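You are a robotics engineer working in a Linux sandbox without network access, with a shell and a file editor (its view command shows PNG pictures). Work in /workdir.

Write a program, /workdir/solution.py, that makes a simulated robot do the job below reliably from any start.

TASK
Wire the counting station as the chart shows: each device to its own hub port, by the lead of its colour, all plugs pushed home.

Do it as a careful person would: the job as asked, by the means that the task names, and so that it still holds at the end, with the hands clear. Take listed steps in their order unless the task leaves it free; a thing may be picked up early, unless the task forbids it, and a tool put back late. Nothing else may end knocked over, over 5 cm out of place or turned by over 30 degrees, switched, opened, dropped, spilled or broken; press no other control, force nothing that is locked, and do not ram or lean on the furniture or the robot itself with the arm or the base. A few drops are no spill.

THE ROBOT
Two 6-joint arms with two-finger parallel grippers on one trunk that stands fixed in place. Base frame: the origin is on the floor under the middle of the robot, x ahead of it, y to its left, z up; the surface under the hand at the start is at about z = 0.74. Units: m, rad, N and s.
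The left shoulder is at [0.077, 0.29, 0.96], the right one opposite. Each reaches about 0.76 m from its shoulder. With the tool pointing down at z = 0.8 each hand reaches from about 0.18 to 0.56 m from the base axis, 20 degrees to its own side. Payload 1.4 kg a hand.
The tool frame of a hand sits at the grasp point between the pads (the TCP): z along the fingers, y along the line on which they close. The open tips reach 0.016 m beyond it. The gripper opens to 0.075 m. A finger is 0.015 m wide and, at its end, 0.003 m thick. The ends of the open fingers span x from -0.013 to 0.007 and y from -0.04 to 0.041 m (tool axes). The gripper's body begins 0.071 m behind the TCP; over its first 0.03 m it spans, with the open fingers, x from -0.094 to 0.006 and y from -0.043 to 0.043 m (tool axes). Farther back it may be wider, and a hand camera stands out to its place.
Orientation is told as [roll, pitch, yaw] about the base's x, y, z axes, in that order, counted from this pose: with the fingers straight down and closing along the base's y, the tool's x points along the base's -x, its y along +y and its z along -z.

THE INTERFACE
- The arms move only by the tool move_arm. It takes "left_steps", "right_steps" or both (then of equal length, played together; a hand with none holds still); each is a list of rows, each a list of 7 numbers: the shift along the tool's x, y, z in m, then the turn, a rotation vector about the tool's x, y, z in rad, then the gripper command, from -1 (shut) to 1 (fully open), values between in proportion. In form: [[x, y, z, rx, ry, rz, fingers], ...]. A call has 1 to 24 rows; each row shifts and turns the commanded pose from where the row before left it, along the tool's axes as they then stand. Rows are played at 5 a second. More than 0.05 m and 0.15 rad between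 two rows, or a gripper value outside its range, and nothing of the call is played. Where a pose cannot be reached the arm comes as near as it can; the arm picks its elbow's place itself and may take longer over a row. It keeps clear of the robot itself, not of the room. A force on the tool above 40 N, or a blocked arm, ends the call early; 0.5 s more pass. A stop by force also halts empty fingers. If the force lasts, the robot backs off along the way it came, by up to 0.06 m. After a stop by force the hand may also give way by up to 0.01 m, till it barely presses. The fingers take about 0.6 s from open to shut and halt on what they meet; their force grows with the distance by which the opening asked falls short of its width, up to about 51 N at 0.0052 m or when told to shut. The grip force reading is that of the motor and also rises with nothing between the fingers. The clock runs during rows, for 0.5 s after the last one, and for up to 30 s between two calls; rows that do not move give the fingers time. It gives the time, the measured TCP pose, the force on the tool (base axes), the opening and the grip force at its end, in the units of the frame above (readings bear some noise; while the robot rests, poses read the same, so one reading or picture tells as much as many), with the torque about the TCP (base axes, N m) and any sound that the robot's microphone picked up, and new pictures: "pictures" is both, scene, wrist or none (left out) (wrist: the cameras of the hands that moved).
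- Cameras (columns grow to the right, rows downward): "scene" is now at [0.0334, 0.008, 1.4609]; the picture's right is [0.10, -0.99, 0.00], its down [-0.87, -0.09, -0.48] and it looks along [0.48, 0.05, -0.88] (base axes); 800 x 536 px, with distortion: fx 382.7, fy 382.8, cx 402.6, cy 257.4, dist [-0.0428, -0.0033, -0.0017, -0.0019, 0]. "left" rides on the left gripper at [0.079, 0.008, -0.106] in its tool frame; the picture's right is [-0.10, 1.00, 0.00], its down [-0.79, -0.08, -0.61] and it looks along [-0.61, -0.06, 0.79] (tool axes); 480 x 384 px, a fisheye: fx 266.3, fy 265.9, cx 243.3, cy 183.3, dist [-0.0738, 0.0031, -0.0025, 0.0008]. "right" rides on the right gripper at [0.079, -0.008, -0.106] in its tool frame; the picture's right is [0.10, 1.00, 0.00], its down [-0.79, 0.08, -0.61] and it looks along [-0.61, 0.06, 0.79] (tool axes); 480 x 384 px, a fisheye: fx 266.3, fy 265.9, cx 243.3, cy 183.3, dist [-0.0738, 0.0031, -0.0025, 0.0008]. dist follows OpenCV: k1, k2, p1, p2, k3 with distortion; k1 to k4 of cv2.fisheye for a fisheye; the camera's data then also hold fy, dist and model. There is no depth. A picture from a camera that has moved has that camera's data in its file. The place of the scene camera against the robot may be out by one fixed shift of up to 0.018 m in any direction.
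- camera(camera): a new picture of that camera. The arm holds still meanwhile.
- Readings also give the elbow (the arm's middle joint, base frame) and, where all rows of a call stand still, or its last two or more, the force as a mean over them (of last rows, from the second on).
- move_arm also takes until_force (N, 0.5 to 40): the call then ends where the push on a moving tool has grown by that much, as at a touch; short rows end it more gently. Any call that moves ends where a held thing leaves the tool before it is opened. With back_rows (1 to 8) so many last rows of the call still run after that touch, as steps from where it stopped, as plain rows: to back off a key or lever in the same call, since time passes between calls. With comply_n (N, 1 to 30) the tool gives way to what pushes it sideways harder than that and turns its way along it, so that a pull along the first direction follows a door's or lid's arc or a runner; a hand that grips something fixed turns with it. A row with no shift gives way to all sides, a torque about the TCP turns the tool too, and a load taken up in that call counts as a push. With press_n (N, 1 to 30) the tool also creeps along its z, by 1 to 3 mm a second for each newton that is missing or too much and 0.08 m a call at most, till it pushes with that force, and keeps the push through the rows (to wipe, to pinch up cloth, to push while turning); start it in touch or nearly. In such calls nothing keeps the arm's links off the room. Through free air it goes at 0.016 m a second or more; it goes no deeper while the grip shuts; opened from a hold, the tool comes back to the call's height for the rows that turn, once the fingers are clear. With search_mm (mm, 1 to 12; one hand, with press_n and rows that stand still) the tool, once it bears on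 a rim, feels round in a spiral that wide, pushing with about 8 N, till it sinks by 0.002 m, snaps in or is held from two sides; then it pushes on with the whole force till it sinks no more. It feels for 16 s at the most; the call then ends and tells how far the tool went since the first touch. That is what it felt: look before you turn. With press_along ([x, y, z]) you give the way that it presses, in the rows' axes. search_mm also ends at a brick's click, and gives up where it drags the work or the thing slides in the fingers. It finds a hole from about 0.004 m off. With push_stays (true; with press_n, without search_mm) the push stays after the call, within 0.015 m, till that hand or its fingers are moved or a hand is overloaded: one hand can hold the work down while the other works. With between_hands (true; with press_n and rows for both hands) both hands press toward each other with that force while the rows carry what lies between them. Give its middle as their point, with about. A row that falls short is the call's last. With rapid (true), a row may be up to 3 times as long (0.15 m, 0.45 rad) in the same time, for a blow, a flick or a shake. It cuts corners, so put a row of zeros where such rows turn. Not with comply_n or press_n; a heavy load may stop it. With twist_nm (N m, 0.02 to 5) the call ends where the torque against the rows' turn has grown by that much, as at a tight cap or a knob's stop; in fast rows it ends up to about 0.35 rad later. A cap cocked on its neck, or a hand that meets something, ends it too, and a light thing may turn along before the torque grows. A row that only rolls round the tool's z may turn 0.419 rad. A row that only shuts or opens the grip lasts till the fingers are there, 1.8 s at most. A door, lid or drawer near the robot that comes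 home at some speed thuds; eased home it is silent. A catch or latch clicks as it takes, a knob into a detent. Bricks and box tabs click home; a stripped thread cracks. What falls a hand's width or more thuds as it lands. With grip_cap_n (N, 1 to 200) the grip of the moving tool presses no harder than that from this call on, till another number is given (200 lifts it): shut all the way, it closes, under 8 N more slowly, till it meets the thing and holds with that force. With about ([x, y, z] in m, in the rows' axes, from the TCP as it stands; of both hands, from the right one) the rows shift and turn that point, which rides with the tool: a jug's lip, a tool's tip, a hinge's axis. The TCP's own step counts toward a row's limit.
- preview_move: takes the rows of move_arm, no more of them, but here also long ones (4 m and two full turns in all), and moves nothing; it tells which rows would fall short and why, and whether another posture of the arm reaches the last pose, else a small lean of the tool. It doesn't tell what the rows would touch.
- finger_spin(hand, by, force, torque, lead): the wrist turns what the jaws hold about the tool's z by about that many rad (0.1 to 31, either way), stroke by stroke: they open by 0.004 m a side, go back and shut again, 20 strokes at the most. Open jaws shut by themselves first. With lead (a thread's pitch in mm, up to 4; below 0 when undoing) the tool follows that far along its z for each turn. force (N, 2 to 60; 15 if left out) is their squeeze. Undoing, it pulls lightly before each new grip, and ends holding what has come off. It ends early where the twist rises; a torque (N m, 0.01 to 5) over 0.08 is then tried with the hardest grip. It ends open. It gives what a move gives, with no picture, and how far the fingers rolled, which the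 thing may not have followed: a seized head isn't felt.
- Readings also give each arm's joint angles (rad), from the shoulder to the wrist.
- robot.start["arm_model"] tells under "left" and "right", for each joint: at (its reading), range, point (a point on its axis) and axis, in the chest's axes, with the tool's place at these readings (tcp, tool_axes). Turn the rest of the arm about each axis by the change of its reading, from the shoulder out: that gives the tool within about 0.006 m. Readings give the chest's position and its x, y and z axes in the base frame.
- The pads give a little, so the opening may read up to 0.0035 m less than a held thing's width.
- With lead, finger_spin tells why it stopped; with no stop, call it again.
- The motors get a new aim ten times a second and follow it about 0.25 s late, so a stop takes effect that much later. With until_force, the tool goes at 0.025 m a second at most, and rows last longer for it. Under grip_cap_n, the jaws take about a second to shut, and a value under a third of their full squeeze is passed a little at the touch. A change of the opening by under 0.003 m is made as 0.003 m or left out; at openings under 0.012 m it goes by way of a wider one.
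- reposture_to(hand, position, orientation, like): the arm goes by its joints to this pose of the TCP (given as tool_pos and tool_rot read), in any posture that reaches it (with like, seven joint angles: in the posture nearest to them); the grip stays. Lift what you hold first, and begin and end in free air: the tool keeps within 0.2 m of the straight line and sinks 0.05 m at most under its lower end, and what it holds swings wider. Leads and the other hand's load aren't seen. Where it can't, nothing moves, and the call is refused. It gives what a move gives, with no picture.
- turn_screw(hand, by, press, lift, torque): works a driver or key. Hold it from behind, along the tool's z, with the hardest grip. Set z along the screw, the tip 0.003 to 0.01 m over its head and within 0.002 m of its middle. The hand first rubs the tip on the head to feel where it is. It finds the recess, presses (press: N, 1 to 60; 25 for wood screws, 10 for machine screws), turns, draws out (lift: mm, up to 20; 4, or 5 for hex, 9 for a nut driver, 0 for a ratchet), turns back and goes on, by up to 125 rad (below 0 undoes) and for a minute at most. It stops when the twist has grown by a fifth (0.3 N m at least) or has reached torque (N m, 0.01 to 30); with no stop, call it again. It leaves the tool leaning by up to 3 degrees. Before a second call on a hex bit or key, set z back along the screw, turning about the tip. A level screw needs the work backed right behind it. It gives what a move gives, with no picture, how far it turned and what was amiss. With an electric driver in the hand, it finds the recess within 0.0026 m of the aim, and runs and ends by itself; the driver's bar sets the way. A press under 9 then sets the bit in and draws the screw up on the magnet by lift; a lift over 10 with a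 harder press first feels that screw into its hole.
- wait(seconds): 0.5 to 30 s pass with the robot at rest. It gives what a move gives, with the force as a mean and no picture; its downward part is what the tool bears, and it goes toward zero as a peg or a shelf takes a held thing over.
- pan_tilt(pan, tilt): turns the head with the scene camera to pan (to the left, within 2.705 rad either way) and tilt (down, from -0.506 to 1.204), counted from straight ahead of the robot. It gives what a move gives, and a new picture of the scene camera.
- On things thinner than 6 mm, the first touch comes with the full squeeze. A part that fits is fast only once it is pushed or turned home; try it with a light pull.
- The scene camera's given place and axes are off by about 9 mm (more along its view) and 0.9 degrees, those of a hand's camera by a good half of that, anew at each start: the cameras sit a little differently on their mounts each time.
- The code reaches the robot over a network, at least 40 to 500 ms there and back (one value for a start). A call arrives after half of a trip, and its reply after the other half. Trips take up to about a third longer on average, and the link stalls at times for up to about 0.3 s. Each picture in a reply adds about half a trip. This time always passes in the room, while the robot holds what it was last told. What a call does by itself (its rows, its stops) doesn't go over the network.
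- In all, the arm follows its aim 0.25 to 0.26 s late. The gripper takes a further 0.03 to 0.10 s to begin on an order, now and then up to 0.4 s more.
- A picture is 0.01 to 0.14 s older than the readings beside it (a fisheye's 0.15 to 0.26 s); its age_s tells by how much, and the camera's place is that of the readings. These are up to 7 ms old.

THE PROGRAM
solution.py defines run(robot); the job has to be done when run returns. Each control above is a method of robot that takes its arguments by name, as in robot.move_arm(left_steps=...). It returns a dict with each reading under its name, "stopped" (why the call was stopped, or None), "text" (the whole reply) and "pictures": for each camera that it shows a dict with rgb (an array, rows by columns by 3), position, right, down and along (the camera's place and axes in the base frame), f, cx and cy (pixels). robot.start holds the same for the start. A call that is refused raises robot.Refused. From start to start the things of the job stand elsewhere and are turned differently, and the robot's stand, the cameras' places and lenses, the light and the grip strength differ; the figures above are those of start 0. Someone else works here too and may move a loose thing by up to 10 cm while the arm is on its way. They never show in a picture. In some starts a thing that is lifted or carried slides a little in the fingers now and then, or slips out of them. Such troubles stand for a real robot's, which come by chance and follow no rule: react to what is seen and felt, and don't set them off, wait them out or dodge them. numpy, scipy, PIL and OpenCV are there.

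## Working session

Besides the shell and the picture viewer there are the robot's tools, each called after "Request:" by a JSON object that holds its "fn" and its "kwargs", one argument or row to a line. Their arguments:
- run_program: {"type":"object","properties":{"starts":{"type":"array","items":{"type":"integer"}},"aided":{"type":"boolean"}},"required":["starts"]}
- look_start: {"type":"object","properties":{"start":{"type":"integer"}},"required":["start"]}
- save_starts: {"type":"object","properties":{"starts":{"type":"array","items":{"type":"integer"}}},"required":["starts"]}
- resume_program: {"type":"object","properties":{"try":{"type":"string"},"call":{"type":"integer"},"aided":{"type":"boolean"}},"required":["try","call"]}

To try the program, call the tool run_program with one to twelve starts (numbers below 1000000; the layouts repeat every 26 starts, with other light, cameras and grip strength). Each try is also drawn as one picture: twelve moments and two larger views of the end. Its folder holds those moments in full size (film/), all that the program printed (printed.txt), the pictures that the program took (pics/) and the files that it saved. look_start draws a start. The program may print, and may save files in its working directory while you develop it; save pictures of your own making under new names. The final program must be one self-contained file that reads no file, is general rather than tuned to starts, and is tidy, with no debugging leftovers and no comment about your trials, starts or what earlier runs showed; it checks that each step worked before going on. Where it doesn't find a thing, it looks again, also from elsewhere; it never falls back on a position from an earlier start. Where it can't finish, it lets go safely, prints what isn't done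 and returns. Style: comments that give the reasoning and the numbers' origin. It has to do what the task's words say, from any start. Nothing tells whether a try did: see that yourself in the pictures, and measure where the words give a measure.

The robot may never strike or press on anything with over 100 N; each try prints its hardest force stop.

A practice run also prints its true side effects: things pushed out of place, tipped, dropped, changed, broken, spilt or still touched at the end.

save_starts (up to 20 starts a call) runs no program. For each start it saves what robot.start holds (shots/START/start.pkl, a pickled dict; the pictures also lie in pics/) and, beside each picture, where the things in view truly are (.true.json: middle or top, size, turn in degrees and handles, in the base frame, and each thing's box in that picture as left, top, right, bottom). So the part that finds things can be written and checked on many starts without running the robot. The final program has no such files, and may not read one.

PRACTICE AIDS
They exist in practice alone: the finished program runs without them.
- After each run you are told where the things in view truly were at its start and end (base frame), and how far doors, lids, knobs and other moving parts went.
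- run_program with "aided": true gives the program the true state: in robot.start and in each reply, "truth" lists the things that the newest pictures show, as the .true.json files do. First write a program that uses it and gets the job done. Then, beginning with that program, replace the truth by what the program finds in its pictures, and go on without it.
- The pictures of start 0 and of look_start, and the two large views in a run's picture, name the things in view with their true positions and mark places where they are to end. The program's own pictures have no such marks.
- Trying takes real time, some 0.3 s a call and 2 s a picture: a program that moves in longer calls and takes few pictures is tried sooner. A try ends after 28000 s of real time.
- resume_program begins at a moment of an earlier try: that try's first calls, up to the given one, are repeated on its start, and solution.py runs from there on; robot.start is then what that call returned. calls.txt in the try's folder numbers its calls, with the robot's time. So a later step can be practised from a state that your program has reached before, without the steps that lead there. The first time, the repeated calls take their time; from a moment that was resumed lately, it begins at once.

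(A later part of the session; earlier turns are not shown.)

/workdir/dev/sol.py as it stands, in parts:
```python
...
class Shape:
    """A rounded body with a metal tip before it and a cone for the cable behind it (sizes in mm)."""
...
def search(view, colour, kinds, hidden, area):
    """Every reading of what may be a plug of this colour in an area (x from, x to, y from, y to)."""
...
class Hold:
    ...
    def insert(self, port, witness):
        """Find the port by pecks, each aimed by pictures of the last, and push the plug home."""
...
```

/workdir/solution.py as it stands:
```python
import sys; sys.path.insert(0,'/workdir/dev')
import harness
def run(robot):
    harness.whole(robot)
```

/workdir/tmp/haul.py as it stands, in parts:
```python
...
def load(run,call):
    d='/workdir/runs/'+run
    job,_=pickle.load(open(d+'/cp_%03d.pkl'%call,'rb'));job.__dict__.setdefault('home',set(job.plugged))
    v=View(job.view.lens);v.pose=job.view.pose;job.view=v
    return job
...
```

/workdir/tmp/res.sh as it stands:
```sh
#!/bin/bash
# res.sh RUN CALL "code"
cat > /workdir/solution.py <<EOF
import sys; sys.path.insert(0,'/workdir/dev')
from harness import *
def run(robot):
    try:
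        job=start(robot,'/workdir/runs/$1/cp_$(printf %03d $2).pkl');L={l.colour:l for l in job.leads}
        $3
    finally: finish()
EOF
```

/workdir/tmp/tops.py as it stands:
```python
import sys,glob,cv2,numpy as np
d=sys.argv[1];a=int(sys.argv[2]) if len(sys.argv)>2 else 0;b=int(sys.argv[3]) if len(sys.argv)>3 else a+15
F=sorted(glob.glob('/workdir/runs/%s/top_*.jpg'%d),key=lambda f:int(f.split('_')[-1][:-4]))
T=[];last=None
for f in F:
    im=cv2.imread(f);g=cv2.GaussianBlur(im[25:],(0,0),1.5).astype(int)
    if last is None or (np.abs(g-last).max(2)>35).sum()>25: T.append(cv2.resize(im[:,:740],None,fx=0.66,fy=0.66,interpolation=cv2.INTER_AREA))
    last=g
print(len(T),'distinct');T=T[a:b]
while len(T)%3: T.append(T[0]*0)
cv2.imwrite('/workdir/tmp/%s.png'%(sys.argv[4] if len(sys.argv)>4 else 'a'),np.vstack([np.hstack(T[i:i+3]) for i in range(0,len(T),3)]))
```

View /workdir/tmp/b.png

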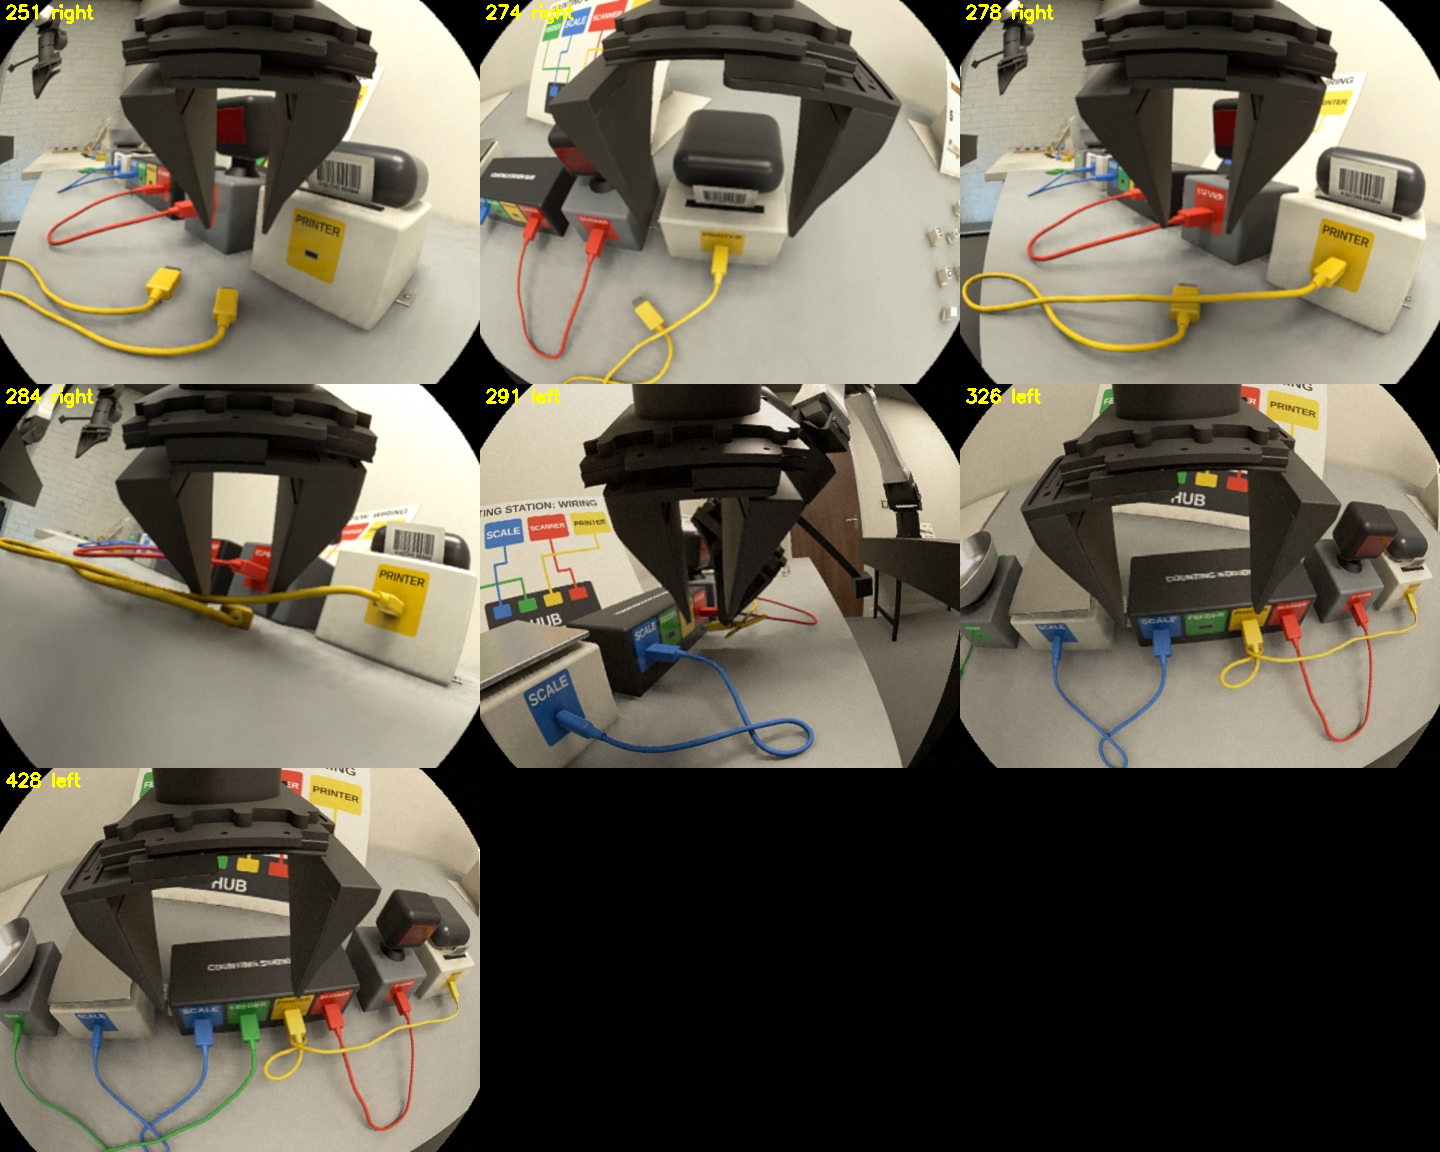

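```bash
cd /workdir; cat > tmp/t_bend.py <<'EOF'
import sys,glob,re,pickle,os; sys.path.insert(0,'/workdir/dev')
from sol import *
Shape.spin=0
rows=[]
for d in sorted(glob.glob('runs/04[78]_*')+glob.glob('runs/050_*')+glob.glob('runs/055_*')):
    if not os.path.exists(d+'/log.txt'): continue
    start=int(d.split('start')[1]); log=open(d+'/log.txt').read().split('\n')
    for col in ('yellow','green'):
        last=None
        for l in log:
            if 'sees radi '+col in l:
                ms=re.findall(r'(\w+) (flat|barrel|jack|square|slim)\S*?\(\s*(-?\d+),\s*(-?\d+),\s*(-?\d+)\)',l)
                if len(ms)==2: last=(int(l.split()[0]),ms)
            if re.search('took .* '+col+' (barrel|slim|flat)',l): break
        if not last: continue
        job,_=pickle.load(open(d+'/cp_%03d.pkl'%last[0],'rb')); lead=[x for x in job.leads if x.colour==col][0]
        P=np.array([[int(m[2]),int(m[3]),int(m[4])] for m in last[1]],float)
        mid=P[:,:2].mean(0)/1000; c=lead.cells; far=c[np.linalg.norm(c-mid,axis=1)>0.07]
        v=mid-far.mean(0)
        rows.append((col,start%26,start,P[:,2].mean()*-lead.side,np.degrees(np.arctan2(v[1],v[0]))*-lead.side,len(far),(mid*1000).round()))
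for r in sorted(rows,key=lambda r:r[:3]): print('%s L%d %d heading %.0f loop %.0f n%d %s'%r)
EOF
python3 tmp/t_bend.py | awk '{printf "%s | ", $0; if (NR%3==0) print ""}'; sed -n '105,150p' runs/055_start141/log.txt | cut -c1-170
```

```text
green L0 130 heading 44 loop -28 n349 [-74. 350.] | green L0 431210 heading 52 loop -24 n314 [-62. 334.] | green L1 105 heading 31 loop 32 n295 [-55. 344.] | 
green L1 131 heading 24 loop 25 n320 [-55. 343.] | green L2 106 heading 42 loop 0 n243 [-64. 340.] | green L2 132 heading 46 loop 2 n269 [-66. 339.] | 
green L3 133 heading 50 loop 53 n260 [-77. 342.] | green L4 134 heading 33 loop 20 n253 [-60. 342.] | green L4 160 heading 34 loop 21 n240 [-65. 344.] | 
green L4 5022 heading 29 loop 17 n221 [-64. 354.] | green L4 5022 heading 34 loop 24 n242 [-66. 334.] | green L5 109 heading 28 loop 27 n317 [-49. 345.] | 
green L5 135 heading 28 loop 27 n357 [-56. 346.] | green L5 5023 heading 23 loop 25 n360 [-50. 348.] | green L6 110 heading 40 loop 11 n283 [-73. 350.] | 
green L6 136 heading 41 loop 11 n206 [-64. 343.] | green L6 5024 heading 42 loop 13 n255 [-68. 346.] | green L7 137 heading 42 loop 13 n310 [-68. 344.] | 
green L8 112 heading 48 loop 53 n284 [-80. 344.] | green L8 138 heading 47 loop 51 n485 [-72. 346.] | green L9 113 heading 54 loop 58 n476 [-81. 342.] | 
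green L9 139 heading 25 loop 25 n241 [-52. 344.] | green L10 114 heading 52 loop 39 n262 [-76. 340.] | green L10 140 heading 51 loop 39 n251 [-79. 342.] | 
green L11 115 heading 54 loop 34 n193 [-76. 342.] | green L11 141 heading 54 loop 34 n177 [-76. 341.] | green L11 77777 heading 38 loop 16 n251 [-68. 344.] | 
green L11 77777 heading 38 loop 16 n244 [-70. 344.] | green L11 900001 heading 56 loop 35 n226 [-78. 341.] | green L12 116 heading 28 loop 30 n370 [-64. 363.] | 
green L12 142 heading 28 loop 30 n263 [-53. 342.] | green L13 117 heading 52 loop 54 n313 [-76. 338.] | green L13 143 heading 48 loop 52 n269 [-77. 344.] | 
green L14 118 heading 50 loop 53 n432 [-76. 340.] | green L14 144 heading 48 loop 52 n324 [-74. 346.] | green L15 119 heading 28 loop 23 n258 [-52. 343.] | 
green L16 120 heading 40 loop 13 n214 [-66. 342.] | green L17 121 heading 50 loop -6 n233 [-66. 338.] | green L18 122 heading 28 loop 16 n206 [-62. 354.] | 
green L19 123 heading 27 loop 28 n209 [-55. 341.] | green L20 124 heading 47 loop 54 n360 [-78. 348.] | green L20 124 heading 44 loop 48 n316 [-78. 346.] | 
green L21 125 heading 29 loop 25 n222 [-52. 342.] | green L22 126 heading 49 loop 54 n276 [-79. 346.] | green L23 127 heading 39 loop 31 n289 [-78. 350.] | 
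green L23 153 heading 46 loop 4 n193 [-65. 338.] | green L24 128 heading 50 loop 54 n386 [-78. 342.] | green L25 129 heading 51 loop 37 n254 [-80. 343.] | 
yellow L0 130 heading 74 loop 72 n714 [ -85. -252.] | yellow L0 431210 heading 26 loop 27 n421 [ -52. -250.] | yellow L1 105 heading 25 loop 25 n244 [ -60. -260.] | 
yellow L1 131 heading 28 loop 26 n363 [ -52. -250.] | yellow L2 106 heading 32 loop 19 n362 [ -52. -249.] | yellow L2 132 heading 28 loop 18 n363 [ -56. -252.] | 
yellow L3 133 heading 24 loop 25 n238 [ -54. -253.] | yellow L4 134 heading 34 loop -34 n468 [ -64. -257.] | yellow L4 160 heading 47 loop -19 n363 [ -60. -249.] | 
yellow L4 5022 heading 51 loop -18 n436 [ -64. -244.] | yellow L4 5022 heading 44 loop -22 n452 [ -60. -253.] | yellow L5 109 heading 25 loop 8 n337 [ -52. -266.] | 
yellow L5 135 heading 33 loop 17 n360 [ -62. -246.] | yellow L5 5023 heading 32 loop 14 n373 [ -50. -250.] | yellow L6 110 heading 42 loop 14 n326 [ -55. -242.] | 
yellow L6 136 heading 40 loop 13 n216 [ -53. -242.] | yellow L6 5024 heading 36 loop 9 n273 [ -56. -251.] | yellow L7 137 heading 28 loop 14 n367 [ -58. -264.] | 
yellow L8 112 heading 26 loop 26 n222 [ -61. -258.] | yellow L8 138 heading 26 loop 27 n409 [ -52. -252.] | yellow L9 113 heading 42 loop 1 n296 [ -60. -254.] | 
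yellow L9 139 heading 40 loop 0 n246 [ -57. -255.] | yellow L10 114 heading 25 loop 26 n369 [ -50. -250.] | yellow L10 140 heading 24 loop 26 n329 [ -50. -250.] | 
yellow L11 115 heading 31 loop 25 n222 [ -62. -248.] | yellow L11 141 heading 80 loop 69 n360 [ -86. -251.] | yellow L11 77777 heading 28 loop 22 n380 [ -50. -248.] | 
yellow L11 77777 heading 28 loop 22 n358 [ -57. -249.] | yellow L11 900001 heading 30 loop 22 n310 [ -52. -250.] | yellow L12 116 heading 42 loop 12 n378 [ -54. -246.] | 
yellow L12 142 heading 42 loop 12 n264 [ -56. -246.] | yellow L13 117 heading 33 loop 13 n222 [ -59. -255.] | yellow L13 143 heading 29 loop 14 n232 [ -53. -249.] | 
yellow L14 118 heading 24 loop 27 n357 [ -54. -251.] | yellow L14 144 heading 24 loop 26 n289 [ -51. -250.] | yellow L15 119 heading 33 loop 21 n302 [ -52. -249.] | 
yellow L16 120 heading 38 loop 2 n254 [ -65. -256.] | yellow L17 121 heading 27 loop 21 n349 [ -52. -250.] | yellow L18 122 heading 26 loop 26 n273 [ -52. -250.] | 
yellow L19 123 heading 29 loop 19 n211 [ -54. -250.] | yellow L20 124 heading -146 loop -156 n230 [ -60. -463.] | yellow L20 124 heading 30 loop 23 n273 [ -53. -250.] | 
yellow L21 125 heading 32 loop 18 n209 [ -64. -249.] | yellow L22 126 heading 40 loop 12 n200 [ -56. -250.] | yellow L23 127 heading 27 loop 27 n398 [ -52. -248.] | 
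yellow L23 153 heading 24 loop 26 n233 [ -54. -252.] | yellow L24 128 heading 26 loop 27 n353 [ -50. -248.] | yellow L25 129 heading 86 loop 57 n301 [-100. -242.] | 
 216   452   took right pitch (-0.3, True, 0) yellow pair( -60,-398,-166) s0 f0.00 m0.95 w 29.2 held [13.2  0.   7.9] [179.9  17.    0. ] end in plug [-10.2   0.   -5.4]
 216   452   carry right pair [ -93.7 -252.5   29.8] [  0.  -17.2 -99.8] (0.2,)
 222   467   part yellow flat(-100,-257,  80) s0 f0.00 m0.68 yellow slim( -85,-258,  81) s0 f0.00 m0.88 gap 0.4
 232   483 SURVEY home [1, 2, 5, 6]
 232   483   sees radi yellow flat(-112,-241,  82) s406 f0.67 m0.82 yellow slim( -61,-261,  77) s320 f0.62 m0.92
 233   490   hover yellow flat(-114,-241,  84) s0 f0.00 m0.97 tilt -1 off [-1.9 -0.  -0.2] marks 143
 233   490   hover yellow slim( -62,-262,  77) s0 f0.00 m0.98 tilt -0 off [-0.9 -1.2  0.1] marks 143
 233   490   pair yellow pair( -89,-251,  80) s0 f0.00 m0.97 w 69.6 gap 39.6 False
Setback: the lead is not as it was seen
 236   494 SURVEY home [1, 2, 5, 6]
 236   494   sees radi yellow flat(-112,-240,  82) s424 f0.69 m0.83 yellow slim( -61,-261,  77) s313 f0.61 m0.92
 237   501   hover yellow flat(-114,-241,  84) s0 f0.00 m0.97 tilt -1 off [-1.9 -0.5 -0.3] marks 146
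 237   501   hover yellow slim( -62,-262,  77) s0 f0.00 m0.98 tilt 1 off [-0.9 -1.3  0.2] marks 146
 237   501   pair yellow pair( -89,-251,  80) s0 f0.00 m0.97 w 69.5 gap 39.7 False
Setback: the lead is not as it was seen
 240   506 SURVEY home [1, 2, 5, 6]
 240   506   sees radi yellow flat(-112,-241,  82) s406 f0.67 m0.81 yellow slim( -61,-261,  77) s314 f0.61 m0.92
 241   512   hover yellow flat(-114,-241,  84) s0 f0.00 m0.97 tilt -1 off [-1.9 -0.1  0.1] marks 142
 241   512   hover yellow slim( -62,-262,  77) s0 f0.00 m0.98 tilt 1 off [-1.2 -1.5  0.3] marks 142
 241   512   pair yellow pair( -89,-252,  80) s0 f0.00 m0.97 w 69.4 gap 39.5 False
Setback: the lead is not as it was seen
 244   517 SURVEY home [1, 2, 5, 6]
 244   517   sees radi yellow flat(-112,-241,  82) s406 f0.67 m0.82 yellow slim( -61,-261,  77) s307 f0.60 m0.92
 245   523   hover yellow flat(-114,-241,  84) s0 f0.00 m0.97 tilt -1 off [-2.  -0.1 -0.1] marks 141
 245   523   hover yellow slim( -62,-262,  77) s0 f0.00 m0.97 tilt 1 off [-1.1 -1.1  0.1] marks 141
 245   523   pair yellow pair( -89,-251,  80) s0 f0.00 m0.97 w 69.5 gap 39.7 False
Setback: the lead is not as it was seen
 248   528 SURVEY home [1, 2, 5, 6]
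 248   528   sees radi yellow flat(-112,-241,  82) s412 f0.68 m0.80 yellow slim( -61,-261,  77) s321 f0.62 m0.92
 249   535   hover yellow flat(-114,-241,  84) s0 f0.00 m0.97 tilt -0 off [-2.2 -0.6  0.5] marks 144
 249   535   hover yellow slim( -62,-262,  77) s0 f0.00 m0.97 tilt 0 off [-1.1 -1.3  0.2] marks 144
 249   535   pair yellow pair( -89,-252,  80) s0 f0.00 m0.97 w 69.3 gap 39.6 False
Setback: the lead is not as it was seen
 252   539 SURVEY home [1, 2, 5, 6]
 252   539   sees radi yellow flat(-112,-241,  82) s418 f0.69 m0.81 yellow slim( -61,-261,  76) s314 f0.61 m0.92
 253   546   hover yellow flat(-114,-241,  84) s0 f0.00 m0.97 tilt -1 off [-2.2 -0.3  0.2] marks 138
 253   546   hover yellow slim( -63,-262,  77) s0 f0.00 m0.97 tilt 0 off [-1.3 -1.5  0.5] marks 138
 253   546   pair yellow pair( -89,-252,  80) s0 f0.00 m0.97 w 69.5 gap 39.5 False
Setback: the lead is not as it was seen
 256   550 SURVEY home [1, 2, 5, 6]
 256   550   sees radi yellow flat(-112,-241,  82) s419 f0.69 m0.82 yellow slim( -61,-261,  77) s312 f0.61 m0.91
 257   556   hover yellow slim( -63,-264,  77) s0 f0.00 m0.94 tilt -0 off [-1.5 -2.7  0.6] marks 140
 260   560   takefit slim along 0.0003 marks 117 m 0.93 loose 0.94 moved [-0.1  0.1 -0.6] [-0.5 -1.7 -0.3] [(np.float64(0.93), 38)]
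 262   565   took right pitch (-0.7, False, 0) yellow slim( -63,-264,  77) s0 f0.00 m0.93 w 11.8 held [-10.5   0.   25.3] [180.  -41.8 180. ] end in plug [-17.8   0.   -3
 262   565   carry right slim [ -49.7 -290.4   45.9] [  0.  -41.8   0. ] (0.048, False)
 267   575     tip slim [-18.2  -1.1  -0.1] rpy [-0.   0.4  0.1] m0.79 end [-19.   -2.6] p-42.1 F [1. 1. 0.] marks 140
```

```bash
cd /workdir; bash tmp/res.sh 055_start160 249 "y=L['yellow']; y.ports=y.ports[::-1]; job.wire(y); job.survey()"
```

```text
(no output)
```

Request:
{"fn": "resume_program", "kwargs": {
  "try": "055_start160",
  "call": 249
}}

```text
start 160: the program ran to its end; ended at 701 s after 55 calls; force stops 0; side effects: none; picture: runs/056_start160/film.png
truly, at the start (base frame, m): green lead middle [0.548, 0.398, 0.742]; green flat plug middle [0.405, 0.407, 0.745], turned 59.0 degrees; green barrel plug middle [0.429, 0.449, 0.745], turned 59.0 degrees; blue lead middle [0.424, -0.251, 0.742]; blue flat plug middle [0.376, -0.169, 0.745], turned 16.0 degrees; blue jack plug middle [0.421, -0.153, 0.745], turned 16.0 degrees; red lead middle [0.318, 0.162, 0.742]; red flat plug middle [0.349, 0.075, 0.745], turned -176.0 degrees; red square plug middle [0.301, 0.069, 0.746], turned -176.0 degrees; yellow lead middle [0.445, -0.327, 0.745]; yellow flat plug middle [0.374, -0.299, 0.745], turned 128.0 degrees; yellow slim plug middle [0.346, -0.261, 0.744], turned 128.0 degrees
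truly, at the end (base frame, m): green lead middle [0.548, 0.398, 0.742]; green flat plug middle [0.405, 0.407, 0.745], turned 59.0 degrees; green barrel plug middle [0.429, 0.449, 0.745], turned 59.0 degrees; blue lead middle [0.371, 0.134, 0.76]; blue flat plug middle [0.446, 0.076, 0.775], turned -90.0 degrees; blue jack plug middle [0.448, 0.19, 0.776], turned -90.0 degrees; red lead middle [0.361, -0.105, 0.76]; red flat plug middle [0.446, -0.056, 0.776], turned -90.0 degrees; red square plug middle [0.448, -0.155, 0.776], turned -90.0 degrees; yellow lead middle [0.345, -0.126, 0.759]; yellow flat plug middle [0.446, -0.012, 0.775], turned -90.0 degrees; yellow slim plug middle [0.444, -0.28, 0.776], turned -90.0 degrees; blank block middle [0.378, -0.591, 0.75], turned -13.0 degrees; letter f block middle [0.376, -0.649, 0.752], turned -78.0 degrees; figure five block middle [0.436, -0.591, 0.752], turned -84.0 degrees; letter r block middle [0.439, -0.644, 0.752], turned -76.0 degrees
```

```bash
cd /workdir; cat runs/056_start160/log.txt | cut -c1-170 | tail -62; python3 tmp/tops.py 056_start160
```

```text
 250     0 SURVEY home [1, 2, 5, 6]
 250     0   sees radi yellow slim( -48,-269,  47) s373 f0.72 m0.94 yellow flat( -71,-229,  47) s454 f0.73 m0.89
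 251   586   hover yellow flat( -73,-231,  46) s0 f0.00 m0.92 tilt 1 off [-1.8 -2.1  1.1] marks 160
 254   591   takefit flat along 0.0003 marks 97 m 0.91 loose 0.92 moved [-0.2  0.  -1.1] [-1.  -0.9 -0.7] [(np.float64(0.91), 63)]
 256   596   took right pitch (-0.7, False, 0) yellow flat( -73,-231,  46) s0 f0.00 m0.91 w 15.9 held [-11.3   0.   24. ] [180.  -39.6 180. ] end in plug [-17.7   0.   -4
 256   596   carry right flat [-51.  -22.   45.3] [  0.  -39.6   0. ] (0.085, True)
 261   605     tip flat [-16.3   0.9   3.3] rpy [0.  0.3 0.5] m0.89 end [-18.1  -4.9] p-39.9 F [-0.  0. -0.] marks 176
 263   609     tip flat [-3.5  2.   0.5] rpy [0.6 0.9 0. ] m0.78 end [-19.1  -4.1] p-40.9 F [-1. -0. -1.] marks 142
 265   614     tip flat [ 2.8 -0.3 -0.4] rpy [-0.3  0.   0. ] m0.85 end [-19.1  -4.2] p-41.1 F [-6. -0.  2.] marks 131
 265   614     push flat 12
 267   618     tip flat [ 3.9 -0.5 -0.1] rpy [-0.1 -0.3 -0.1] m0.81 end [-19.1  -4.3] p-40.8 F [-4. -2.  2.] marks 133
 267   618     push flat 19
 268   623    ! move_arm None snap []
 274   635   inspect 4 x -0.3 m0.77 marks 334
 277   640 SURVEY home [1, 2, 4, 5, 6]
 277   640   sees radi yellow slim( -68,-236,   1) s330 f0.68 m0.93
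 278   645   hover yellow slim( -71,-236,  -0) s0 f0.00 m0.96 tilt 2 off [-2.5  0.5  1.3] marks 207
 281   650   takefit slim along 0.0003 marks 124 m 0.93 loose 0.93 moved [-0. -0. -1.] [-0.3 -0.1 -0.8] [(np.float64(0.93), 54)]
 283   655   took right pitch (-0.7, False, 0) yellow slim^5( -71,-236,   1) s0 f0.00 m0.93 w 11.7 held [-10.7   0.   23.4] [180.  -38.7 180. ] end in plug [-16.9   0.   
 283   655   carry right slim [ -48.  -290.4   45.6] [  0.  -38.7   0. ] (0.048, False)
 288   663     tip slim [-16.   -0.3  -1.6] rpy [ 0.1  1.6 -0. ] m0.88 end [-19.9  -3. ] p-40.2 F [-0.  1. -1.] marks 140
 290   667     tip slim [-3.8 -0.1 -0.4] rpy [-0.   0.4 -0.1] m0.92 end [-20.5  -2.9] p-40.5 F [-1.  1. -0.] marks 129
 292   672     tip slim [ 2.  -0.1 -0.7] rpy [ 0.1  0.7 -0. ] m0.83 end [-20.5  -2.9] p-41.0 F [-7. -0.  0.] marks 120
 292   672     push slim 12
 294   676     tip slim [ 1.8 -0.1 -0.3] rpy [ 0.1 -0.1 -0. ] m0.91 end [-20.5  -3. ] p-40.7 F [-2. -0. -1.] marks 120
 294   676     push slim 19
 295   683    ! move_arm None snap []
 301   696   inspect 7 x -1.2 m0.87 marks 202
 304   700 SURVEY home [1, 2, 4, 5, 6, 7]
 304   700 END home [1, 2, 4, 5, 6, 7] cpu 7 MB 182
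3 distinct
```

View /workdir/tmp/a.png

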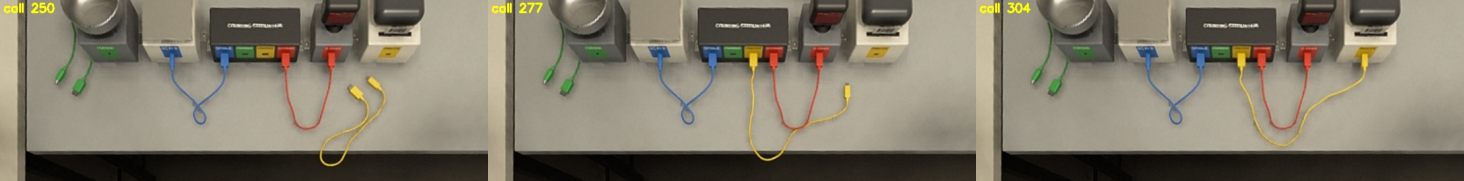

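```bash
cd /workdir; ls dev; cat dev/build.sh; wc -l dev/*.py; cat tmp/t_bend.py; cat tmp/ed.py
```

```text
__pycache__
build.sh
harness.py
lib0.py
p1_base.py
p2_arm.py
p3_plug.py
p4_hold.py
p5_job.py
sol.py
#!/bin/bash
cd /workdir/dev; cat p[0-9]_*.py > sol.py
   141 dev/harness.py
    74 dev/lib0.py
   325 dev/p1_base.py
   375 dev/p2_arm.py
   325 dev/p3_plug.py
   330 dev/p4_hold.py
   542 dev/p5_job.py
  1897 dev/sol.py
  4009 total
import sys,glob,re,pickle,os; sys.path.insert(0,'/workdir/dev')
from sol import *
Shape.spin=0
rows=[]
for d in sorted(glob.glob('runs/04[78]_*')+glob.glob('runs/050_*')+glob.glob('runs/055_*')):
    if not os.path.exists(d+'/log.txt'): continue
    start=int(d.split('start')[1]); log=open(d+'/log.txt').read().split('\n')
    for col in ('yellow','green'):
        last=None
        for l in log:
            if 'sees radi '+col in l:
                ms=re.findall(r'(\w+) (flat|barrel|jack|square|slim)\S*?\(\s*(-?\d+),\s*(-?\d+),\s*(-?\d+)\)',l)
                if len(ms)==2: last=(int(l.split()[0]),ms)
            if re.search('took .* '+col+' (barrel|slim|flat)',l): break
        if not last: continue
        job,_=pickle.load(open(d+'/cp_%03d.pkl'%last[0],'rb')); lead=[x for x in job.leads if x.colour==col][0]
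        P=np.array([[int(m[2]),int(m[3]),int(m[4])] for m in last[1]],float)
        mid=P[:,:2].mean(0)/1000; c=lead.cells; far=c[np.linalg.norm(c-mid,axis=1)>0.07]
        v=mid-far.mean(0)
        rows.append((col,start%26,start,P[:,2].mean()*-lead.side,np.degrees(np.arctan2(v[1],v[0]))*-lead.side,len(far),(mid*1000).round()))
for r in sorted(rows,key=lambda r:r[:3]): print('%s L%d %d heading %.0f loop %.0f n%d %s'%r)
def sub(f,a,b,n=1):
    f='/workdir/dev/'+f;s=open(f).read(); assert s.count(a)==n,(f,a,s.count(a)); open(f,'w').write(s.replace(a,b))
def between(f,a,b,new):
    f='/workdir/dev/'+f;s=open(f).read(); i=s.index(a); j=s.index(b,i+1) if b else len(s); open(f,'w').write(s[:i]+new+s[j:])
A,P,H,J,B='p2_arm.py','p3_plug.py','p4_hold.py','p5_job.py','p1_base.py'
```

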